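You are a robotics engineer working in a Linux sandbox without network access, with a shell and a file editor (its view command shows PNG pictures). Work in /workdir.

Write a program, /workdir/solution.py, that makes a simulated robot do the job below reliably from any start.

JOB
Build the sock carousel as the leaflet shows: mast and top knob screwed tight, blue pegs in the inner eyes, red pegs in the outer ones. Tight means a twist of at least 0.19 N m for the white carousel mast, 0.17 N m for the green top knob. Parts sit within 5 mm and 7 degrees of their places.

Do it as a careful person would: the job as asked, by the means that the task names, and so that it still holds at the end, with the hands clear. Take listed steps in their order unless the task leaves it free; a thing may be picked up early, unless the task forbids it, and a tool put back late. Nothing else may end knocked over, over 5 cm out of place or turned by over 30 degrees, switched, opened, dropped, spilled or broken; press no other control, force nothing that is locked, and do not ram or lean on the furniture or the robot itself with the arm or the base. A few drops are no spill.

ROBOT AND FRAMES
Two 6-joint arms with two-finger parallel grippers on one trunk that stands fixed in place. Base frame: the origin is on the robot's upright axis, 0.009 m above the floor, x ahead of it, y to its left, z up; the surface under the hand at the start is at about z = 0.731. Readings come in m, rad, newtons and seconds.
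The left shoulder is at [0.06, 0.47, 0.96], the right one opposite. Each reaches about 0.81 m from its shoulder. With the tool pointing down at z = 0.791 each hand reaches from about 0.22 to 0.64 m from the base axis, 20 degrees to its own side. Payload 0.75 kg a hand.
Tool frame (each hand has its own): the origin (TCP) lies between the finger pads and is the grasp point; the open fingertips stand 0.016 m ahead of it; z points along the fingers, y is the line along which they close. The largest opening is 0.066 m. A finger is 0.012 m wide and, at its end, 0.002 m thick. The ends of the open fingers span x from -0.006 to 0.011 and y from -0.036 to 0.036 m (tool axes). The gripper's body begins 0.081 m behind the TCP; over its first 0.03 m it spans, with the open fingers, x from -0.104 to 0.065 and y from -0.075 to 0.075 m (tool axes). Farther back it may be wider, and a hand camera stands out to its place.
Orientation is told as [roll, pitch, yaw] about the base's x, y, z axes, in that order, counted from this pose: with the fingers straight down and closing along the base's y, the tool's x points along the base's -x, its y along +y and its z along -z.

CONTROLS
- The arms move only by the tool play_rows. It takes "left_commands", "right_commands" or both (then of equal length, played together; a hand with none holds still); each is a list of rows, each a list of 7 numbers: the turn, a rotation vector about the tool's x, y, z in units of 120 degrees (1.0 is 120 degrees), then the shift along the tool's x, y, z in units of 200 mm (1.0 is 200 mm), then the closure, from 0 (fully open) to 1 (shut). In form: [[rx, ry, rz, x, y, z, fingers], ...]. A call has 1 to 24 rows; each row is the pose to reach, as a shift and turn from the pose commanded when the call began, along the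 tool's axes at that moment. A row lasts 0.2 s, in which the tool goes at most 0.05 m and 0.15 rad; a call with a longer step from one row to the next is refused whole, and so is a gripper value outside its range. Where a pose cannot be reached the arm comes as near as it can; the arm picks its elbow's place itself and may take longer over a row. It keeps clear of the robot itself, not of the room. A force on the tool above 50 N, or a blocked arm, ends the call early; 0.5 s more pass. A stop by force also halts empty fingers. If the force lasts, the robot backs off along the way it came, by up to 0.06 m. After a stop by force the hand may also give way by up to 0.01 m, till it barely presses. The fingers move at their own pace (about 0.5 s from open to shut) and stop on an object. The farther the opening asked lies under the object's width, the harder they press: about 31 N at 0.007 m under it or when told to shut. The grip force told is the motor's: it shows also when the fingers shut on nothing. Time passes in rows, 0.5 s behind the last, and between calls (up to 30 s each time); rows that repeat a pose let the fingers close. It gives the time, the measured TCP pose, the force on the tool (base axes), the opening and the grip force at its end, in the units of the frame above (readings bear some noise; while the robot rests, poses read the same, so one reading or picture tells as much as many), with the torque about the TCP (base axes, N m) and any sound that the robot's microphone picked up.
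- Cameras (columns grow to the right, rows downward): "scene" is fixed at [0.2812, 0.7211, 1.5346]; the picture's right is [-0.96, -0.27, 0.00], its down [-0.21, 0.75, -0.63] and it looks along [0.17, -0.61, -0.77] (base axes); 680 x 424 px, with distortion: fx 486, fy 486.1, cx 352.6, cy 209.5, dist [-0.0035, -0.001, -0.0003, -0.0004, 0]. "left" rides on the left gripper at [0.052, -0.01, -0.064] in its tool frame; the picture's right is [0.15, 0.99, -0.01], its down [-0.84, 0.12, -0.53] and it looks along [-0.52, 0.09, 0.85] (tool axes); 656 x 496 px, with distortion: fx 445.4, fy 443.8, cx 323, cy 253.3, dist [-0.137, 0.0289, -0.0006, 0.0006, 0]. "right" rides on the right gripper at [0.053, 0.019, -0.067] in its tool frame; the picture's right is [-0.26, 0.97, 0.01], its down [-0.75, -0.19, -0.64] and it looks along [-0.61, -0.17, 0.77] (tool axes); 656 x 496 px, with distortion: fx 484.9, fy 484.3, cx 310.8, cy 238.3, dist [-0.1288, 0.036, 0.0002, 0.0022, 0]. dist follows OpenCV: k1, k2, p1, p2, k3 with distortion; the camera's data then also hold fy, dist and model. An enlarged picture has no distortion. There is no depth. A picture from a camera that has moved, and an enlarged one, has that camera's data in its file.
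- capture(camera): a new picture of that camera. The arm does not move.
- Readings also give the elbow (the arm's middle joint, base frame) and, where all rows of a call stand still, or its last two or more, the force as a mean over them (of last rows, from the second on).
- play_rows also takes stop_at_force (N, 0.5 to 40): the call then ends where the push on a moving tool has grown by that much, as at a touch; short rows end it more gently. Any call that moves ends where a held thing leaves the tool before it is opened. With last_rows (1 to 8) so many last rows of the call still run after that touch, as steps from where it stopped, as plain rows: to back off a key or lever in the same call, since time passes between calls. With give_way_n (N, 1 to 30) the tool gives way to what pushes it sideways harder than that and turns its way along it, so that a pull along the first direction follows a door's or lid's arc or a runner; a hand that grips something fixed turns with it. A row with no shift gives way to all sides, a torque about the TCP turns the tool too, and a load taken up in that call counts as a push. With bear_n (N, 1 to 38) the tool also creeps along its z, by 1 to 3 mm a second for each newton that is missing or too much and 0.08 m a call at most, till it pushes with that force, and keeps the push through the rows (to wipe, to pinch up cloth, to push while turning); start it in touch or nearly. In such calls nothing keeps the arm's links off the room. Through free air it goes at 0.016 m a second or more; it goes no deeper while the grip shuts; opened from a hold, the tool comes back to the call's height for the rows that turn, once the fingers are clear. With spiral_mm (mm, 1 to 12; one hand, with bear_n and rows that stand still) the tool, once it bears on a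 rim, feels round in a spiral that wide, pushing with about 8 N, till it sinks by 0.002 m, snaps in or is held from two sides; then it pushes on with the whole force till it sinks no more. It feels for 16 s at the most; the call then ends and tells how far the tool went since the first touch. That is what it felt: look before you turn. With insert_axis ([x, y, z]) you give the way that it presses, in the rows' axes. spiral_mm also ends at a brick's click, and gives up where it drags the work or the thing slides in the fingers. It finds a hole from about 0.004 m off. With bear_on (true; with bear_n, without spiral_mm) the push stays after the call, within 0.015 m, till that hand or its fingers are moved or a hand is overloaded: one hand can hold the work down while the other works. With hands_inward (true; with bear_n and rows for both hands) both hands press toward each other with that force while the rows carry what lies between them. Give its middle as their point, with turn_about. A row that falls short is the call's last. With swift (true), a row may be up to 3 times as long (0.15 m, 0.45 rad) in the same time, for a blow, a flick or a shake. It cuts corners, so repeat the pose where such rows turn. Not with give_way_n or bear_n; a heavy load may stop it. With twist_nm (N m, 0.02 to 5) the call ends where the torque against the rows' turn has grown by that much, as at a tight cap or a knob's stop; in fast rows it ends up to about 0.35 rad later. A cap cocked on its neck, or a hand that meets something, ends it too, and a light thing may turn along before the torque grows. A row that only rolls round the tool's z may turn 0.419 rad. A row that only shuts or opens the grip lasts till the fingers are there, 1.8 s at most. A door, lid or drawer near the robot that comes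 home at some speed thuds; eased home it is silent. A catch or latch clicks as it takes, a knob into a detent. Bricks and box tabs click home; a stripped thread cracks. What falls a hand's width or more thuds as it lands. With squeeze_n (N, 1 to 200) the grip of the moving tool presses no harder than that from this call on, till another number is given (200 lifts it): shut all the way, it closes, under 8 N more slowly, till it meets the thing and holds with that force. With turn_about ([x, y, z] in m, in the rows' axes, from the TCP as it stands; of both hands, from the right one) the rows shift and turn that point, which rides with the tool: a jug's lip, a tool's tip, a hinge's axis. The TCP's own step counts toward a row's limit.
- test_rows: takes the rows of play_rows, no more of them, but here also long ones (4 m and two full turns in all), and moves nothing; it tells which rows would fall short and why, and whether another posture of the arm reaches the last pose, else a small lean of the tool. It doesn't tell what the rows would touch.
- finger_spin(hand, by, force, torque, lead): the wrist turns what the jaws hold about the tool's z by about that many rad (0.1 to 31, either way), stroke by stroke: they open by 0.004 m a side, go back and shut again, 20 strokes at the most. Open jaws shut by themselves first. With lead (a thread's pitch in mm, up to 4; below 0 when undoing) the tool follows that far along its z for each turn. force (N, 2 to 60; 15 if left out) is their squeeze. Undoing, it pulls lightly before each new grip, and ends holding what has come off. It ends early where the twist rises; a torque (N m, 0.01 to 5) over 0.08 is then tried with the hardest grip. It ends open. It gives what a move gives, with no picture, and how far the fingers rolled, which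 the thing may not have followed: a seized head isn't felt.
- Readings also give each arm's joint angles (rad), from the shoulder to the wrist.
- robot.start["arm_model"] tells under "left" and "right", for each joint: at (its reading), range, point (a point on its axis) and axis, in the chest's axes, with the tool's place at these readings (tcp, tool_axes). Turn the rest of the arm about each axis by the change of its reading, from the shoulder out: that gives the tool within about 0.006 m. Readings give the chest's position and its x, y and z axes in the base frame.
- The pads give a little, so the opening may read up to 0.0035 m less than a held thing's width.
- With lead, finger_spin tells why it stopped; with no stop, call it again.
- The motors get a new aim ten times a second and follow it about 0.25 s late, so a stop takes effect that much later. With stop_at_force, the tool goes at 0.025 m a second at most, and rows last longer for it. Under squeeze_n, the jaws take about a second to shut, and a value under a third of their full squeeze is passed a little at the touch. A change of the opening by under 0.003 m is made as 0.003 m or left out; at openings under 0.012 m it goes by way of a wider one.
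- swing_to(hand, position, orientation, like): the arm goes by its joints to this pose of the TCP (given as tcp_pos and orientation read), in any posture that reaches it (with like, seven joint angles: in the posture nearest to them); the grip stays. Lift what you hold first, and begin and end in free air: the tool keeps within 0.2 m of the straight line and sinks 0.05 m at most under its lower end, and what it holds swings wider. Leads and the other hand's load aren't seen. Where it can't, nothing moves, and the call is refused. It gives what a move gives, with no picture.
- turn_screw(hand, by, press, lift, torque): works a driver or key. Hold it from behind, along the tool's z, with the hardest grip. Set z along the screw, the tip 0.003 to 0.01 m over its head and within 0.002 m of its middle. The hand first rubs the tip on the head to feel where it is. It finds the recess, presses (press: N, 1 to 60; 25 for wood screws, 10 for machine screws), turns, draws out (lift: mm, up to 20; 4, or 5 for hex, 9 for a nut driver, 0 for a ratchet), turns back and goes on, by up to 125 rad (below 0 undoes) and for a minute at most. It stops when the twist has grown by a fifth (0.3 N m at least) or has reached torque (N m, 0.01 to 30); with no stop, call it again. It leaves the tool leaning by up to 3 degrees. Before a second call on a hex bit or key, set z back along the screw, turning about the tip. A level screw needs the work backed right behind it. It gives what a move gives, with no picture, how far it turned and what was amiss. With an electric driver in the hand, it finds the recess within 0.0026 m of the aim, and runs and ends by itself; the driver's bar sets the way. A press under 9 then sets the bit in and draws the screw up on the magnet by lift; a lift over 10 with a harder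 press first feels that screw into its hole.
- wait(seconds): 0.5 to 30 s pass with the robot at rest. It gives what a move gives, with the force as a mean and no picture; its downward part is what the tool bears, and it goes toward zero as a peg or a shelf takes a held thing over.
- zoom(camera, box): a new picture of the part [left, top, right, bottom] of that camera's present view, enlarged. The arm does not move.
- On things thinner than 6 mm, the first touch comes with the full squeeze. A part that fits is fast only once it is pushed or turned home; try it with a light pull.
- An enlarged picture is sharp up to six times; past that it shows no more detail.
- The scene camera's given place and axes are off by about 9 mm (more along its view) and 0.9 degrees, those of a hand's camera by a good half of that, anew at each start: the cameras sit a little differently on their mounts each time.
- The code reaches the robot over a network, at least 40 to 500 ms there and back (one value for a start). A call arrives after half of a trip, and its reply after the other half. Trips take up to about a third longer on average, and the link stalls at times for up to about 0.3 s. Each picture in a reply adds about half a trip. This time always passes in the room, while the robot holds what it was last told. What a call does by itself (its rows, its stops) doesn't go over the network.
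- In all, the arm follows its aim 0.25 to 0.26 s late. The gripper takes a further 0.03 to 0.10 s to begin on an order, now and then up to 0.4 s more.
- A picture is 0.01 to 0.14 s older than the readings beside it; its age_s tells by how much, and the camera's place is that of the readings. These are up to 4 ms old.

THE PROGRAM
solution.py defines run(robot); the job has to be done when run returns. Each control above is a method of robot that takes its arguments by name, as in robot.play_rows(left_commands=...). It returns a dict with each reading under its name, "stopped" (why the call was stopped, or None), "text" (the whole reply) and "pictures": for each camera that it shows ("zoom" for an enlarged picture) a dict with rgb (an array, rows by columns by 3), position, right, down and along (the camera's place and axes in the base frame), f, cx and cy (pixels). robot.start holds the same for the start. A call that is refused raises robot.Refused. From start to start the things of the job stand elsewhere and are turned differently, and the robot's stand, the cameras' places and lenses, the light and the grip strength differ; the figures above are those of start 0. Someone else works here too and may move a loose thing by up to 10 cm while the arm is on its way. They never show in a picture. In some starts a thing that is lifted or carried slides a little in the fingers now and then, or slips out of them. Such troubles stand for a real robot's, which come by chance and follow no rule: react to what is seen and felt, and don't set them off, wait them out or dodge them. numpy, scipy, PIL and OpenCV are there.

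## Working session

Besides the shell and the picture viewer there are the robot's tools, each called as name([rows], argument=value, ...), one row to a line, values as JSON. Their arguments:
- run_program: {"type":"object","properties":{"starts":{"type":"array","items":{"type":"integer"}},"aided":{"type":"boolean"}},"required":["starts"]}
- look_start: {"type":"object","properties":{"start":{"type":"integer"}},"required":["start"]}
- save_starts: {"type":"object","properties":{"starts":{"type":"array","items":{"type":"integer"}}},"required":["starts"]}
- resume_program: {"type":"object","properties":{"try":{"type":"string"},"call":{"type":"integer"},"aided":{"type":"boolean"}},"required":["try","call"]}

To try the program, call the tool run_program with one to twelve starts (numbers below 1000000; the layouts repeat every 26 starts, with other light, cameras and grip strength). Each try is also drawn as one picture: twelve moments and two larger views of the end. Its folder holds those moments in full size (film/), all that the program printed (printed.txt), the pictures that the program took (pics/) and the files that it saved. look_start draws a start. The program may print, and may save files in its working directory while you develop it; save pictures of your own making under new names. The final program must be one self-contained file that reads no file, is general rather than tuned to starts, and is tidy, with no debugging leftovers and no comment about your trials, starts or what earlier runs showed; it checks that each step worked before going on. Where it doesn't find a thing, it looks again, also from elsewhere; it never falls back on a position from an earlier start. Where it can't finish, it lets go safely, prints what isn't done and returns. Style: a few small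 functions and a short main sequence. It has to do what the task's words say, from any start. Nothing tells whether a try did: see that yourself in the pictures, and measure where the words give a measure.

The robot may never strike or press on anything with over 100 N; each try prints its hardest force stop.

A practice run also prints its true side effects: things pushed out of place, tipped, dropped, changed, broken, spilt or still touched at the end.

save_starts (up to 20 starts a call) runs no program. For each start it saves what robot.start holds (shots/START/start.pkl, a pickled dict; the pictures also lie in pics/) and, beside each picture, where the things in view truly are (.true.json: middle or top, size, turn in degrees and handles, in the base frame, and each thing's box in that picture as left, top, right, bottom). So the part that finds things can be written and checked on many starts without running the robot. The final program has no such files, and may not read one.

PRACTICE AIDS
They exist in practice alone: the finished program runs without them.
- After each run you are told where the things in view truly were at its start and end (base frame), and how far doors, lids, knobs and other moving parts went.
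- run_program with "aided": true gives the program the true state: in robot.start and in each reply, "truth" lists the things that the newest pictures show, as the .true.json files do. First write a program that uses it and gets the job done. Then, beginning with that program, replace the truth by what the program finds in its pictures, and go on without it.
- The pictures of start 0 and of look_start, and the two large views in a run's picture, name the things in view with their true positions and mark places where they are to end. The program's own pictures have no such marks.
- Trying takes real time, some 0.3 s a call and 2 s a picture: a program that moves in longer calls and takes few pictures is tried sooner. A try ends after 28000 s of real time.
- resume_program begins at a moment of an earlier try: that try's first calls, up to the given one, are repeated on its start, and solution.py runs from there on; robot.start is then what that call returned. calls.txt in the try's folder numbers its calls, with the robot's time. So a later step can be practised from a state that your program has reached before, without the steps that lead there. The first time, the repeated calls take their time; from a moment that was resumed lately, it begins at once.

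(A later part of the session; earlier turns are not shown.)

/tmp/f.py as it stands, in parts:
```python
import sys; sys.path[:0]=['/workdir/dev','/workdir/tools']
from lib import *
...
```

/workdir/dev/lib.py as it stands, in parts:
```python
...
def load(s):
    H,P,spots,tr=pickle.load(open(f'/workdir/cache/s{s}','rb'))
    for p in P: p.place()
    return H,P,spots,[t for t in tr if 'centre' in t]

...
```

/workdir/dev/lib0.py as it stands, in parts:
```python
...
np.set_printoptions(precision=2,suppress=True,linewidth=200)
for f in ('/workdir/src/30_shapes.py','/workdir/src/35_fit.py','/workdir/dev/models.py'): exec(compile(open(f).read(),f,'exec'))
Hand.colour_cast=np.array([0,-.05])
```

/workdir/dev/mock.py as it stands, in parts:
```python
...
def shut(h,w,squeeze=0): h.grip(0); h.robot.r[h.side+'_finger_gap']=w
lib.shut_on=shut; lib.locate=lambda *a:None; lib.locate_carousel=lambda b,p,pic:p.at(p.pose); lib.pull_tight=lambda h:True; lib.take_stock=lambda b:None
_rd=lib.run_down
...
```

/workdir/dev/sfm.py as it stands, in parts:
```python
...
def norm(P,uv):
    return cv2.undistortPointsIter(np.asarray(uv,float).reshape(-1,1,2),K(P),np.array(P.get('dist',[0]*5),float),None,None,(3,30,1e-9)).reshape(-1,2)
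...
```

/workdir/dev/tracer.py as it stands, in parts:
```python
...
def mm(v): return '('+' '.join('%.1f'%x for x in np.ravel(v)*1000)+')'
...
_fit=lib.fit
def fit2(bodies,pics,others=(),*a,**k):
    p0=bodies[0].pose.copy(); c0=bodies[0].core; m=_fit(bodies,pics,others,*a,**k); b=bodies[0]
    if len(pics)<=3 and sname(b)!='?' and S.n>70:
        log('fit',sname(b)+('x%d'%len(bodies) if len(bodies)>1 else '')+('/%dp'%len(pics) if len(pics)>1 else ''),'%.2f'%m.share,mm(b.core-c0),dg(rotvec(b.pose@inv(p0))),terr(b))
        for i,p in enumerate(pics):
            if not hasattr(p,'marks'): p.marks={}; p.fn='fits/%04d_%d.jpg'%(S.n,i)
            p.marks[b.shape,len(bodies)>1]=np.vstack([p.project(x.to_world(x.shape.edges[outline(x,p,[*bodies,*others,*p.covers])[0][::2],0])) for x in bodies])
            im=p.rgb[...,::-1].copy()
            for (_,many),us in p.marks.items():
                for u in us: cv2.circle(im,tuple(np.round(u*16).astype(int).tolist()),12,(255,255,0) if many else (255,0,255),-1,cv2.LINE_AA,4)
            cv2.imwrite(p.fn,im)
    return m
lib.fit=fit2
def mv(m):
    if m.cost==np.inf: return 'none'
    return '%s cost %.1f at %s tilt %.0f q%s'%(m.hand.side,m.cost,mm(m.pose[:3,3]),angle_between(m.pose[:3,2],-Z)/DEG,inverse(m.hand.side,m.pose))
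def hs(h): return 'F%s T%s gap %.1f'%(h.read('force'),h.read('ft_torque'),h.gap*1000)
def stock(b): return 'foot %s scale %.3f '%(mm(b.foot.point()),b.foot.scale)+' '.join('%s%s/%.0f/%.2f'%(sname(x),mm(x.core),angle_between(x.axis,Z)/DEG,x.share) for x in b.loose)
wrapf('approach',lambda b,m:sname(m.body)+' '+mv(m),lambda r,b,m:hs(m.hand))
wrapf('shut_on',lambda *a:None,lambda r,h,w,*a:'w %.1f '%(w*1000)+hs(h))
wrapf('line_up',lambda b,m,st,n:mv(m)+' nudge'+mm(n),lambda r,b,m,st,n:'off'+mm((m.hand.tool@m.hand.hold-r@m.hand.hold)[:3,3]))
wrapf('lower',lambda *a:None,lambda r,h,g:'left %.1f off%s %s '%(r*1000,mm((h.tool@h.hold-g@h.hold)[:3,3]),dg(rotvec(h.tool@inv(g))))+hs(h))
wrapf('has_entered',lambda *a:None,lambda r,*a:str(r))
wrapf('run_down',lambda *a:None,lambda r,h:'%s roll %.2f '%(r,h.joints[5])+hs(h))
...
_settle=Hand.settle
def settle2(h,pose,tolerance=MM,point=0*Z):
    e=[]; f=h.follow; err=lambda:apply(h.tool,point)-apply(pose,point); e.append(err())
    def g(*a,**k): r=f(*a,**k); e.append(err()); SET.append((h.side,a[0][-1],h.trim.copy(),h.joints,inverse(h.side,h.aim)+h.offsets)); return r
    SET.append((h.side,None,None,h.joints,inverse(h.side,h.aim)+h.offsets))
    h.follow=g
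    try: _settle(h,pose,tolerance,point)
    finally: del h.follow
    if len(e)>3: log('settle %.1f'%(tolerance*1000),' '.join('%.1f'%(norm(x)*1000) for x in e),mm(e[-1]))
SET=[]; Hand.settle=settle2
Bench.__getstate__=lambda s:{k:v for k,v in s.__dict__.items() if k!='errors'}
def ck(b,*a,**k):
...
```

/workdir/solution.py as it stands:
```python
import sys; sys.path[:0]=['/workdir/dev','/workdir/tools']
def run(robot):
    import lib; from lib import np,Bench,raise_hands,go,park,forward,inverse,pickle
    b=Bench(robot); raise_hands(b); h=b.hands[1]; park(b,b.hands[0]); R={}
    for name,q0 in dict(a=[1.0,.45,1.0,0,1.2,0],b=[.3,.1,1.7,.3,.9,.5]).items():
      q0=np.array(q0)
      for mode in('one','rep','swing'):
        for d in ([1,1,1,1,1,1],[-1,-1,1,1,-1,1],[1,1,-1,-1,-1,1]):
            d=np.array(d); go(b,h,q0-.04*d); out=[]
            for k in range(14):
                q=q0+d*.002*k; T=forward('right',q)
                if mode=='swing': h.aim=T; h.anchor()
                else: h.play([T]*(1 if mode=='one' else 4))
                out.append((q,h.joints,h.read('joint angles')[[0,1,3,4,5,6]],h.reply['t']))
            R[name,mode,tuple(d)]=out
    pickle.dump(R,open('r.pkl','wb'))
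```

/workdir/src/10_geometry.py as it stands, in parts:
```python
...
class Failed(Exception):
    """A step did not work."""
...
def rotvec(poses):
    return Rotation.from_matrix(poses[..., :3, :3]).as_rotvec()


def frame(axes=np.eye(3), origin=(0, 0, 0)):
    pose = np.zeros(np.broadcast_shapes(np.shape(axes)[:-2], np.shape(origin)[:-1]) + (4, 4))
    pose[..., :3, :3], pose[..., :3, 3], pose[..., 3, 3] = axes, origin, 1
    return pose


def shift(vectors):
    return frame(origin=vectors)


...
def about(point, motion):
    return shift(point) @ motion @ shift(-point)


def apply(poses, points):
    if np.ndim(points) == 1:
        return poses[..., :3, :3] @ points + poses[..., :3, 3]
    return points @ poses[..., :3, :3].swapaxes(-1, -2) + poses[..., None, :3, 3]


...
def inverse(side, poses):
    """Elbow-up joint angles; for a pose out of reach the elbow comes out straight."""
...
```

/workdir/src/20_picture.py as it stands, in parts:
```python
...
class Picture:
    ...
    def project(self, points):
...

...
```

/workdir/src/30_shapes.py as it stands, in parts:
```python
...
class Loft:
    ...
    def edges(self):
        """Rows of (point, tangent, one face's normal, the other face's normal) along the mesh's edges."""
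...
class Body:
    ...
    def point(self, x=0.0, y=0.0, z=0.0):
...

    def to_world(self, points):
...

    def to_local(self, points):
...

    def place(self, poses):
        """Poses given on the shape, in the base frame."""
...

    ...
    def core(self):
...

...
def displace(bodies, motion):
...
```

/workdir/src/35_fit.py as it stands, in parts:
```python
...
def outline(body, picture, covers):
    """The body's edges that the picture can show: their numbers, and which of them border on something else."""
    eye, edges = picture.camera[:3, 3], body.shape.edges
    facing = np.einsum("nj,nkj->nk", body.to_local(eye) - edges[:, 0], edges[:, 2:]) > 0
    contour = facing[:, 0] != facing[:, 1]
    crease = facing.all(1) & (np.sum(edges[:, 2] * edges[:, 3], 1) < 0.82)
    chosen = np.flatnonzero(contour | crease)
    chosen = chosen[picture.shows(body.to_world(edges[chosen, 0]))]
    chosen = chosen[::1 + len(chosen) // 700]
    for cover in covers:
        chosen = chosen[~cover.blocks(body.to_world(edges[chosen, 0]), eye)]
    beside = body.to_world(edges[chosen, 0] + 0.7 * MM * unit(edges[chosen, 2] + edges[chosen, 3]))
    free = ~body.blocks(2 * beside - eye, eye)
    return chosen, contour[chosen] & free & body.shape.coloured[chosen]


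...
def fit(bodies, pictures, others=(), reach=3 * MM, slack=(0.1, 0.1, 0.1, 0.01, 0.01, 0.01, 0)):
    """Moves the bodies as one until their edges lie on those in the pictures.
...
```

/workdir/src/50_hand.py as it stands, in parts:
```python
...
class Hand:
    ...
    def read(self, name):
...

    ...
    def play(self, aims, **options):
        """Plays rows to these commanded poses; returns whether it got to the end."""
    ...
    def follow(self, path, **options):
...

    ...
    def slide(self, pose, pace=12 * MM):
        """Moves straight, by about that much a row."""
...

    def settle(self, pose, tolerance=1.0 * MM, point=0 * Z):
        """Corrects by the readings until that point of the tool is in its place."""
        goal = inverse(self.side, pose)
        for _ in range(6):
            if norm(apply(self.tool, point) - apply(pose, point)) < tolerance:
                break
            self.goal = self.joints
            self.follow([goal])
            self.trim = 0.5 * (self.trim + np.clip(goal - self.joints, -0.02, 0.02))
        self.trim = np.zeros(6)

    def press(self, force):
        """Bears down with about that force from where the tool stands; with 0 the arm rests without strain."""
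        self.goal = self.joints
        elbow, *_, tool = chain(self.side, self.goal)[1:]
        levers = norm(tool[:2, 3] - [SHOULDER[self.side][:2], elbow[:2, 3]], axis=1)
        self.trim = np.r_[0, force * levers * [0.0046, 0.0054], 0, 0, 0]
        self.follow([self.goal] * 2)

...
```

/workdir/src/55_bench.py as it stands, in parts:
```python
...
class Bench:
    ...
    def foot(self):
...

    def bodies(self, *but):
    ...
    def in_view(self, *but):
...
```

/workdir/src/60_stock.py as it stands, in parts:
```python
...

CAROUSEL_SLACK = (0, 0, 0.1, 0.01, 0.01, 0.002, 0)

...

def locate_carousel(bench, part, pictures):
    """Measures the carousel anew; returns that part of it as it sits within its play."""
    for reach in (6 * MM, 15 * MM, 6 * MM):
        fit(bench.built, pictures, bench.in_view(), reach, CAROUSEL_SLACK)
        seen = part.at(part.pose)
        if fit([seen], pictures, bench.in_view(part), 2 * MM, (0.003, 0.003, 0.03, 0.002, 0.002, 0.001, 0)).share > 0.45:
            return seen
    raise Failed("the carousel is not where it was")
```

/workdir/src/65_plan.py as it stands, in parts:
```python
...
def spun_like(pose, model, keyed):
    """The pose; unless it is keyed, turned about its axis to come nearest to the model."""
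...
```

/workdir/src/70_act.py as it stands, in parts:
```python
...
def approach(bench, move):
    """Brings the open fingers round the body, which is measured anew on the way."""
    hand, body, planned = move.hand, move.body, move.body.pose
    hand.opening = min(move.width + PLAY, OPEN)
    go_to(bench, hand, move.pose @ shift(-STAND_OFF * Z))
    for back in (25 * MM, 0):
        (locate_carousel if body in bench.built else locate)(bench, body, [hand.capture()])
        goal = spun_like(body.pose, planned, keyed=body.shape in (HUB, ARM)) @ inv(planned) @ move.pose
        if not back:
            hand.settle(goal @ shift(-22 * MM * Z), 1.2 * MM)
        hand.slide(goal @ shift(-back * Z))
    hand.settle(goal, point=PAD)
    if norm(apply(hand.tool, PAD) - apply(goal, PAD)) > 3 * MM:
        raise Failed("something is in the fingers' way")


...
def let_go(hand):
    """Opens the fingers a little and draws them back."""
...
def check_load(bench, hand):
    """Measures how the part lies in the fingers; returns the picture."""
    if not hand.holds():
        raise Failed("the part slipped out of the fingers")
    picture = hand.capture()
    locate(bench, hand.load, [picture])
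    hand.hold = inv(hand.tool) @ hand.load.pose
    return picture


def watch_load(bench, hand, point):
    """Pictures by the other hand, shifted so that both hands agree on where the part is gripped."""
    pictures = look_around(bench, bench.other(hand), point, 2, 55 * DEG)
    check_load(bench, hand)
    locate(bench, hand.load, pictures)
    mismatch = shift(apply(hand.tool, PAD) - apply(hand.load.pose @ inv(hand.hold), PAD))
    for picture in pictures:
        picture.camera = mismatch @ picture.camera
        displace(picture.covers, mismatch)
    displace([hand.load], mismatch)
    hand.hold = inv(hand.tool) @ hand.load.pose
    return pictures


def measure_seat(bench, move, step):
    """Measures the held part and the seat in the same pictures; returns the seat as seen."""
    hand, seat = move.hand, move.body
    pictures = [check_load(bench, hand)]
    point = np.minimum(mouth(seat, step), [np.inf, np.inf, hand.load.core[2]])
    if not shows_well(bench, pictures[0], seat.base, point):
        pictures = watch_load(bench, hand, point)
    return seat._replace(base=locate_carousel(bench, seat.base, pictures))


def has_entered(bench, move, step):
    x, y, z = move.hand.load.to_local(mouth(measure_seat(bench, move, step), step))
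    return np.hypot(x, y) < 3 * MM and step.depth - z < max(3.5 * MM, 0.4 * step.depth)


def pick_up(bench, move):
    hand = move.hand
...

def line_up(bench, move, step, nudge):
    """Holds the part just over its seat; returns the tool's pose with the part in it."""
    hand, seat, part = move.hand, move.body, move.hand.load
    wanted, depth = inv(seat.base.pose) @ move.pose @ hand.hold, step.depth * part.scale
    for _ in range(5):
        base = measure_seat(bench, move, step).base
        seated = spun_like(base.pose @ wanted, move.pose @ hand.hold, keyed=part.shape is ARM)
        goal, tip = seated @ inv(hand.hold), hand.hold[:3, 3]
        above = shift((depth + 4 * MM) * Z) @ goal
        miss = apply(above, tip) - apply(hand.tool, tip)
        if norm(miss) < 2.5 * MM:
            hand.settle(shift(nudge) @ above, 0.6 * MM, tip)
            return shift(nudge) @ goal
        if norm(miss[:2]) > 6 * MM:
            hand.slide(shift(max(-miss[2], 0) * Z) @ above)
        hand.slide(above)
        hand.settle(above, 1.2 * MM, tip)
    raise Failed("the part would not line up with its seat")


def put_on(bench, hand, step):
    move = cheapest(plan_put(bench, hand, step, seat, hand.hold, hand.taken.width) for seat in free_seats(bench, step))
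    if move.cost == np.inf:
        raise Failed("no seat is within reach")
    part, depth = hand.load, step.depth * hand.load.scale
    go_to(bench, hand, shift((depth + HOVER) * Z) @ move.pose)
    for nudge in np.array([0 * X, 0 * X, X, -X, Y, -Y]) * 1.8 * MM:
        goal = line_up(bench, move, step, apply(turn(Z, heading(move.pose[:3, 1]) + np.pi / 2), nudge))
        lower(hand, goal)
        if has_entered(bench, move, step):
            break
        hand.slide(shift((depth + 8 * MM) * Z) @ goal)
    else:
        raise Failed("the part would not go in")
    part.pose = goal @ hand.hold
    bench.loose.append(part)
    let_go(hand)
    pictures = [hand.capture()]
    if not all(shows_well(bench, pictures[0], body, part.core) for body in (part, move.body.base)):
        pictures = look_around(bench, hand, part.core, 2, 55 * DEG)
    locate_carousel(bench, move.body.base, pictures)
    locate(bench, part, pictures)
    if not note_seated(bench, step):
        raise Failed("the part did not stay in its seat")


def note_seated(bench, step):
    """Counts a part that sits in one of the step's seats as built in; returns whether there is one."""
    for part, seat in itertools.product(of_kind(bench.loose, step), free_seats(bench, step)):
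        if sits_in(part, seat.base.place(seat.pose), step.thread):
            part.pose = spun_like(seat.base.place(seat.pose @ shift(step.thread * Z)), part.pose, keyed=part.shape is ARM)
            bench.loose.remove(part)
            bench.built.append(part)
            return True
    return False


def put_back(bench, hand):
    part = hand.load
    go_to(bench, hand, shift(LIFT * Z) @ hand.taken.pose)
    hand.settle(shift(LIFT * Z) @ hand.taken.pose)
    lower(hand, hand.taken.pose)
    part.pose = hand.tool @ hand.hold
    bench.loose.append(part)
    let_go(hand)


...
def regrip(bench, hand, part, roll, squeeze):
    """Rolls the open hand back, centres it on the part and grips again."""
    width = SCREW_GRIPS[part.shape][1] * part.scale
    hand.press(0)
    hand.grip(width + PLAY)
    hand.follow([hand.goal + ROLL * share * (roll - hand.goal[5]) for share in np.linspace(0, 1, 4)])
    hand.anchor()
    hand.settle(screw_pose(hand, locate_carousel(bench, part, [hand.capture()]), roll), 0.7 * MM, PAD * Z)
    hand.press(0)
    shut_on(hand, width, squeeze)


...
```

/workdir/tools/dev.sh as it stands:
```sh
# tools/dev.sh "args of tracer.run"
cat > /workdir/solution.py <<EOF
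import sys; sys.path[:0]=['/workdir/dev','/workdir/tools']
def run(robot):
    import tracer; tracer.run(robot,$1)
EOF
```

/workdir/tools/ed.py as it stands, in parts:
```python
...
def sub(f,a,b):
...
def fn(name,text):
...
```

```bash
cd /workdir && python - <<'EOF'
import sys; sys.path.insert(0,'/workdir/tools')
from ed import *
sub('35_','''    chosen = chosen[::1 + len(chosen) // 700]
''','''    begin, end = picture.project(body.to_world(edges[chosen, 0] + np.multiply.outer([0, 1.3 * MM], edges[chosen, 1])))
    lengths = np.minimum(norm(end - begin, axis=1), 3)
    chosen = chosen[np.unique(lengths.cumsum() // max(2.5, lengths.sum() / 700), return_index=True)[1]]
''')
open('src/35_fit.py','a').write('''def best_fit(bodies, pictures, others, slack, pivot):
    """Fits from several beginnings, turned about the pivot, until the bodies fit well; returns the best share."""
    lead, begin, trials = bodies[0], bodies[0].pose, []
    for reach, spread in [(1.2, 0), (4, 0), (12, 0)] + [(5, 1)] * 7:
        error = spread * random.normal(0, slack)
        motion = about(pivot, frame(rot(begin[:3, :3] @ error[:3]), 0.5 * error[3:6]))
        displace(bodies, motion @ begin @ inv(lead.pose))
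        match = fit(bodies, pictures, others, reach * MM, slack)
        trials.append((match.count * (1 - 0.05 * spread), match.share, lead.pose))
        _, share, pose = max(trials, key=lambda trial: trial[0])
        if share > 0.75 and len(trials) > 1:
            break
    displace(bodies, pose @ inv(lead.pose))
    return share


''')
fn('locate','''
def locate(bench, part, pictures, pivot=None):
    """Measures a loose or held part anew."""
    part.share = best_fit([part], pictures, bench.in_view(), PART_SLACK, part.core if pivot is None else pivot)
    if part.share < 0.45:
        raise Failed("a part is not where it was")
''')
fn('locate_carousel','''
def locate_carousel(bench, part, pictures):
    """Measures the carousel anew; returns that part of it as it sits within its play."""
    best_fit(bench.built, pictures, bench.in_view(), CAROUSEL_SLACK, bench.foot.point())
    seen = part.at(part.pose)
    if fit([seen], pictures, bench.in_view(part), 2 * MM, (0.003, 0.01, 0.03, 0.002, 0.002, 0.001, 0)).share < 0.45:
        raise Failed("the carousel is not where it was")
    return seen
''')
sub('60_','CAROUSEL_SLACK = (0, 0, 0.1, 0.01, 0.01, 0.002, 0)','CAROUSEL_SLACK, PART_SLACK = (0, 0, 0.1, 0.01, 0.01, 0.002, 0), (0.07, 0.07, 0.1, 0.005, 0.005, 0.002, 0)')
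sub('70_','locate(bench, hand.load, [picture])','locate(bench, hand.load, [picture], apply(hand.tool, PAD))')
sub('70_','locate(bench, hand.load, pictures)','locate(bench, hand.load, pictures, apply(hand.tool, PAD))')
fn('mouth','''
def entry(seat, step, part):
    """The seat's mouth or, once the part has sunk past it, the point under it at the part's height."""
    mouth = seat.base.place(seat.pose @ shift((step.thread + step.depth) * Z))[:3, 3]
    return np.r_[mouth[:2], min(mouth[2], part.core[2])]
''')
sub('70_','np.minimum(mouth(seat, step), [np.inf, np.inf, hand.load.core[2]])','entry(seat, step, hand.load)')
fn('has_entered','''
def has_entered(bench, move, step):
    seat, part = measure_seat(bench, move, step), move.hand.load
    left = (part.pose - seat.base.place(seat.pose @ shift(step.thread * Z)))[2, 3]
    return norm(part.to_local(entry(seat, step, part))[:2]) < 3.5 * MM and left < max(3.5 * MM, 0.45 * step.depth)
''')
sub('70_','''    part.pose = goal @ hand.hold
    bench.loose.append(part)
    let_go(hand)
    pictures''','''    part.pose = resting_pose(move.body, step, part)
    bench.loose.append(part)
    let_go(hand)
    pictures''')
sub('70_','part.pose = spun_like(seat.base.place(seat.pose @ shift(step.thread * Z)), part.pose, keyed=part.shape is ARM)','part.pose = resting_pose(seat, step, part)')
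sub('70_','(part.pose - seat.base.place(seat.pose @ shift(step.thread * Z)))[2, 3]','(part.pose - resting_pose(seat, step, part))[2, 3]')
sub('65_','def entry(','''def resting_pose(seat, step, part):
    """The pose nearest to its present one in which the part rests in the seat."""
    poses = seat.base.place(seat.pose @ shift(step.thread * Z) @ SYMMETRY[part.shape])
    return spun_like(poses[np.argmax(poses[:, :3, 2] @ part.axis)], part.pose, keyed=part.shape is ARM)


def entry(''')
fn('line_up','''
def line_up(bench, move, step, nudge):
    """Holds the part just over its seat; returns the tool's pose with the part in it."""
    hand, part = move.hand, move.hand.load
    for _ in range(5):
        goal = shift(nudge) @ resting_pose(measure_seat(bench, move, step), step, part) @ inv(hand.hold)
        above, tip = shift((step.depth * part.scale + 4 * MM) * Z) @ goal, hand.hold[:3, 3]
        miss = apply(above, tip) - apply(hand.tool, tip)
        if norm(miss) < 3 * MM and norm(rotvec(inv(above) @ hand.tool)) < 3 * DEG:
            hand.settle(above, 0.7 * MM, tip)
            return goal
        if norm(miss[:2]) > 6 * MM:
            hand.slide(shift(max(-miss[2], 0) * Z) @ above)
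        hand.slide(above)
        hand.settle(above, 1.2 * MM, tip)
    raise Failed("the part would not line up with its seat")
''')
s=open('src/50_hand.py').read()
a=s.index('    def settle'); b=s.index('    def press')
s=s[:a]+'''    def settle(self, pose, tolerance, point):
        """Each move ends a little off at random: repeats it until that point of the tool is near enough."""
        for patience in np.arange(8) * 0.25 * MM:
            if norm((apply(self.tool, point) - apply(pose, point)) * [1, 1, 0.6]) < tolerance + patience:
                return True
            self.goal = self.joints
            self.follow([inverse(self.side, pose)])
        return False

'''+s[b:]
open('src/50_hand.py','w').write(s)
sub('70_','hand.settle(goal @ shift(-22 * MM * Z), 1.2 * MM)','hand.settle(goal @ shift(-24 * MM * Z), 0.6 * MM + 0.1 * (hand.opening - move.width), PAD)')
sub('70_','''    hand.settle(goal, point=PAD)
    if norm(apply(hand.tool, PAD) - apply(goal, PAD)) > 3 * MM:
''','''    if not hand.settle(goal, 1.2 * MM, PAD):
''')
sub('70_','hand.settle(shift(LIFT * Z) @ hand.taken.pose)','hand.settle(shift(LIFT * Z) @ hand.taken.pose, MM, PAD)')
sub('70_','0.7 * MM, PAD * Z)','0.8 * MM, PAD * Z)')
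sub('dev/tracer.py',"    try: _settle(h,pose,tolerance,point)","    try: ok=_settle(h,pose,tolerance,point)")
sub('dev/tracer.py',"mm(e[-1]))\n","mm(e[-1]))\n    return ok\n")
sub('dev/tracer.py',"if len(e)>3","if len(e)>4")
sub('dev/tracer.py',"def fit2(bodies,pics,others=(),*a,**k):\n    p0=bodies[0].pose.copy(); c0=bodies[0].core; m=_fit(bodies,pics,others,*a,**k); b=bodies[0]","def fit2(bodies,pics,others=(),*a,_f=None,**k):\n    p0=bodies[0].pose.copy(); c0=bodies[0].core; m=(_f or _fit)(bodies,pics,others,*a,**k); b=bodies[0]")
sub('dev/tracer.py',"'%.2f'%m.share","'%.2f'%getattr(m,'share',m)")
sub('dev/tracer.py',"lib.fit=fit2\n","""lib.fit=fit2
_best=lib.best_fit
def best2(*a):
    lib.fit=_fit
    try: return fit2(*a,_f=_best)
    finally: lib.fit=fit2
lib.best_fit=best2
""")
EOF
cat /tmp/f.py; OMP_NUM_THREADS=1 python dev/mock.py 12
```

```text
import sys; sys.path[:0]=['/workdir/dev','/workdir/tools']
from lib import *
for s in map(int,sys.argv[1:]):
    H,P,spots,tr=load(s); t0=time.time()
    lf=find_leaflet(spots)
    for h in H: white_balance(h,P,lf[0])
    m=Body(FOOT,'green',np.eye(4)); foot=m.at(next(guesses(m,P,np.arange(.72,.81,VOXEL),CELLS[...,0]>0,lf))[0]); fit([foot],P,reach=12*MM,slack=(0,0,0,.02,.02,.02,.1)); f=fit([foot],P,slack=(0,0,0,.02,.02,.02,.1)).share
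    ft=[t for t in tr if 'foot' in t['name']][0]; off=foot.point(0,0,23)-ft['centre']; z=foot.point()[2]
    v=plan_view(P,z+.004); T=find_table(v,foot); trays=[find_tray(v,(T>.009)&(sg*(CELLS[...,1]-foot.point()[1])>.08),S,foot) for sg,S in((1,ARM_TRAY),(-1,PEG_TRAY))]
    o='%d foot %.2f scale %.3f %.0fs'%(s,f,foot.scale/true_scale(tr),time.time()-t0)
    known=lf+trays+[foot]
    for name,n in (('green square hub',1),('green top knob',1),('black thrust collar',1),('white carousel mast',1),('white carousel arm',4),('blue swivel peg',4),('red swivel peg',4)):
        S,c,zz=KINDS[name]; t0=time.time(); o+=' |'+name[-4:]
        B=find(Body(S,c,np.eye(4),foot.scale),n,P,z+np.arange(0,.15,VOXEL),T>0,known); dt=time.time()-t0; known+=B
        for b in B:
            c0=b.point((S.low+S.high)[0]/2/MM,0,zz)-off
            d=min([norm(c0-t['centre']) for t in tr if t['name']==name] or [-.001])
            o+=' %d/%.0f/%d'%(fit([b],closest(P,b.core),known).share*100,d*1000,angle_between(b.axis,Z)/DEG)
        o+=' %.0fs'%dt
    print(o); pickle.dump((known,trays,T),open(f'cache/k{s}','wb'))
12 (727 605) [look 5] (607 500) m:R75/1.8 c:L25/0.9 h:R10/0.5 a:L31/1.1 a:L25/1.6 SPIN45 a:L31/2.2 a:L25/1.7 k:L25/0.7 b:R10/0.4 b:R18/0.7 b:R10/0.7 b:R18/0.8 r:R10/0.4 r:R25/0.9 r:R31/1.0 r:R10/2.0 | sim 1697 calls 743 pics 252 cpu 36
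```

```bash
cd /workdir && cp /tmp/f.py dev/findtest.py && sh tools/dev.sh "stop=1" && (OMP_NUM_THREADS=1 nice -n 19 python dev/findtest.py 0 1 2 3 4 5 6 7 8 9 10 11 12 36 > /tmp/ft.txt 2>&1 &)
```

```text
(no output)
```

run_program(starts=[1,2,12], aided=true)

```text
start 1: the program ran to its end; ended at 198 s after 110 calls; force stops 0; side effects: sc mast is still touched; picture: runs/026_start1/film.png
truly, at the start (base frame, m): weighted carousel foot middle [0.369, -0.124, 0.762], turned 76.0 degrees; black thrust collar middle [0.557, 0.052, 0.746], turned 157.0 degrees; green square hub middle [0.585, 0.169, 0.756], turned -139.0 degrees; white carousel arm middle [0.346, 0.183, 0.76], turned -103.0 degrees; blue swivel peg middle [0.287, -0.273, 0.784], turned 68.0 degrees; red swivel peg middle [0.25, -0.424, 0.784], turned 60.0 degrees; white carousel arm middle [0.403, 0.186, 0.756], turned 75.0 degrees; blue swivel peg middle [0.357, -0.397, 0.784], turned -118.0 degrees; red swivel peg middle [0.32, -0.455, 0.78], turned -53.0 degrees; white carousel arm middle [0.452, 0.159, 0.76], turned -103.0 degrees; blue swivel peg middle [0.37, -0.347, 0.784], turned 88.0 degrees; red swivel peg middle [0.275, -0.324, 0.784], turned -166.0 degrees; white carousel arm middle [0.508, 0.157, 0.757], turned 76.0 degrees; blue swivel peg middle [0.359, -0.282, 0.78], turned -143.0 degrees; red swivel peg middle [0.263, -0.374, 0.784], turned 81.0 degrees; white carousel mast middle [0.465, -0.458, 0.846], turned -69.0 degrees
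truly, at the end (base frame, m): weighted carousel foot middle [0.327, -0.057, 0.762], turned 78.0 degrees; green square hub middle [0.585, 0.169, 0.756], turned -139.0 degrees; white carousel arm middle [0.346, 0.183, 0.76], turned -103.0 degrees; blue swivel peg middle [0.287, -0.273, 0.784], turned 68.0 degrees; red swivel peg middle [0.25, -0.424, 0.784], turned 60.0 degrees; white carousel arm middle [0.403, 0.186, 0.756], turned 75.0 degrees; blue swivel peg middle [0.357, -0.397, 0.784], turned -118.0 degrees; red swivel peg middle [0.319, -0.455, 0.78], turned -53.0 degrees; white carousel arm middle [0.452, 0.159, 0.76], turned -103.0 degrees; blue swivel peg middle [0.369, -0.347, 0.784], turned 88.0 degrees; red swivel peg middle [0.275, -0.324, 0.784], turned -166.0 degrees; white carousel arm middle [0.508, 0.157, 0.757], turned 76.0 degrees; blue swivel peg middle [0.359, -0.283, 0.78], turned -143.0 degrees; red swivel peg middle [0.262, -0.374, 0.784], turned 81.0 degrees; white carousel mast middle [0.465, -0.458, 0.846], turned -70.0 degrees; green top knob middle [0.486, -0.334, 0.754], turned -64.0 degrees
Setback: the part slipped out of the fingers

start 2: the program ran to its end; ended at 171 s after 85 calls; force stops 0; side effects: none; picture: runs/026_start2/film.png
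truly, at the start (base frame, m): weighted carousel foot middle [0.595, 0.065, 0.771], turned -168.0 degrees; black thrust collar middle [0.584, 0.343, 0.756], turned 154.0 degrees; green square hub middle [0.568, 0.428, 0.766], turned 57.0 degrees; white carousel arm middle [0.373, 0.354, 0.766], turned 104.0 degrees; blue swivel peg middle [0.4, -0.128, 0.791], turned -88.0 degrees; red swivel peg middle [0.491, -0.125, 0.791], turned -88.0 degrees; white carousel arm middle [0.422, 0.345, 0.769], turned 98.0 degrees; blue swivel peg middle [0.402, -0.176, 0.791], turned -88.0 degrees; red swivel peg middle [0.492, -0.173, 0.791], turned -88.0 degrees; white carousel arm middle [0.463, 0.375, 0.769], turned -72.0 degrees; blue swivel peg middle [0.403, -0.224, 0.791], turned -88.0 degrees; red swivel peg middle [0.493, -0.221, 0.791], turned -88.0 degrees; white carousel arm middle [0.511, 0.391, 0.769], turned -72.0 degrees; blue swivel peg middle [0.404, -0.272, 0.791], turned -88.0 degrees; red swivel peg middle [0.494, -0.27, 0.791], turned -88.0 degrees; white carousel mast middle [0.575, -0.275, 0.849], turned -14.0 degrees
truly, at the end (base frame, m): weighted carousel foot middle [0.562, 0.151, 0.771], turned -169.0 degrees; green square hub middle [0.568, 0.428, 0.766], turned 57.0 degrees; white carousel arm middle [0.373, 0.354, 0.766], turned 104.0 degrees; blue swivel peg middle [0.4, -0.128, 0.791], turned -88.0 degrees; red swivel peg middle [0.491, -0.125, 0.791], turned -88.0 degrees; white carousel arm middle [0.422, 0.345, 0.769], turned 98.0 degrees; blue swivel peg middle [0.402, -0.176, 0.791], turned -88.0 degrees; red swivel peg middle [0.492, -0.173, 0.791], turned -88.0 degrees; white carousel arm middle [0.463, 0.375, 0.769], turned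 -72.0 degrees; blue swivel peg middle [0.403, -0.224, 0.791], turned -88.0 degrees; red swivel peg middle [0.493, -0.221, 0.791], turned -88.0 degrees; blue swivel peg middle [0.404, -0.272, 0.791], turned -88.0 degrees; red swivel peg middle [0.494, -0.27, 0.791], turned -88.0 degrees; white carousel mast middle [0.575, -0.275, 0.849], turned -14.0 degrees; green top knob middle [0.597, -0.149, 0.763], turned -88.0 degrees; sock carousel leaflet middle [0.804, 0.069, 0.88], turned -86.0 degrees
Setback: the carousel is not where it was

start 12: the program ran to its end; ended at 1104 s after 635 calls; force stops 0; side effects: the hand isn't clear of sc mast; picture: runs/026_start12/film.png
truly, at the start (base frame, m): weighted carousel foot middle [0.531, -0.085, 0.77], turned -93.0 degrees; black thrust collar middle [0.586, 0.129, 0.755], turned -1.0 degrees; green square hub middle [0.507, -0.264, 0.765], turned -59.0 degrees; white carousel arm middle [0.355, 0.231, 0.768], turned -95.0 degrees; blue swivel peg middle [0.424, -0.382, 0.79], turned 135.0 degrees; red swivel peg middle [0.417, -0.238, 0.79], turned -87.0 degrees; white carousel arm middle [0.405, 0.226, 0.768], turned -95.0 degrees; blue swivel peg middle [0.33, -0.29, 0.79], turned -87.0 degrees; red swivel peg middle [0.42, -0.286, 0.79], turned -87.0 degrees; white carousel arm middle [0.458, 0.236, 0.764], turned 85.0 degrees; blue swivel peg middle [0.422, -0.334, 0.79], turned -148.0 degrees; red swivel peg middle [0.332, -0.338, 0.79], turned 113.0 degrees; white carousel arm middle [0.506, 0.202, 0.768], turned -119.0 degrees; blue swivel peg middle [0.334, -0.386, 0.79], turned -102.0 degrees; red swivel peg middle [0.328, -0.242, 0.79], turned 5.0 degrees; white carousel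 mast middle [0.487, -0.451, 0.763], turned -109.0 degrees
truly, at the end (base frame, m): weighted carousel foot middle [0.349, -0.053, 0.77], turned -97.0 degrees; green square hub middle [0.349, -0.053, 0.939], turned 88.0 degrees; white carousel arm middle [0.346, -0.131, 0.944], turned -92.0 degrees; blue swivel peg middle [0.424, -0.382, 0.79], turned 135.0 degrees; red swivel peg middle [0.417, -0.238, 0.79], turned -87.0 degrees; white carousel arm middle [0.352, 0.024, 0.944], turned 88.0 degrees; blue swivel peg middle [0.33, -0.29, 0.79], turned -87.0 degrees; red swivel peg middle [0.42, -0.286, 0.79], turned -87.0 degrees; white carousel arm middle [0.272, -0.05, 0.944], turned 178.0 degrees; blue swivel peg middle [0.422, -0.334, 0.79], turned -148.0 degrees; red swivel peg middle [0.332, -0.338, 0.79], turned 113.0 degrees; white carousel arm middle [0.427, -0.056, 0.944], turned -2.0 degrees; blue swivel peg middle [0.334, -0.386, 0.79], turned -102.0 degrees; red swivel peg middle [0.328, -0.242, 0.79], turned 5.0 degrees; white carousel mast middle [0.349, -0.053, 0.877], turned -80.0 degrees; green top knob middle [0.349, -0.053, 0.982], turned -133.0 degrees
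Setback: the carousel is not where it was
```

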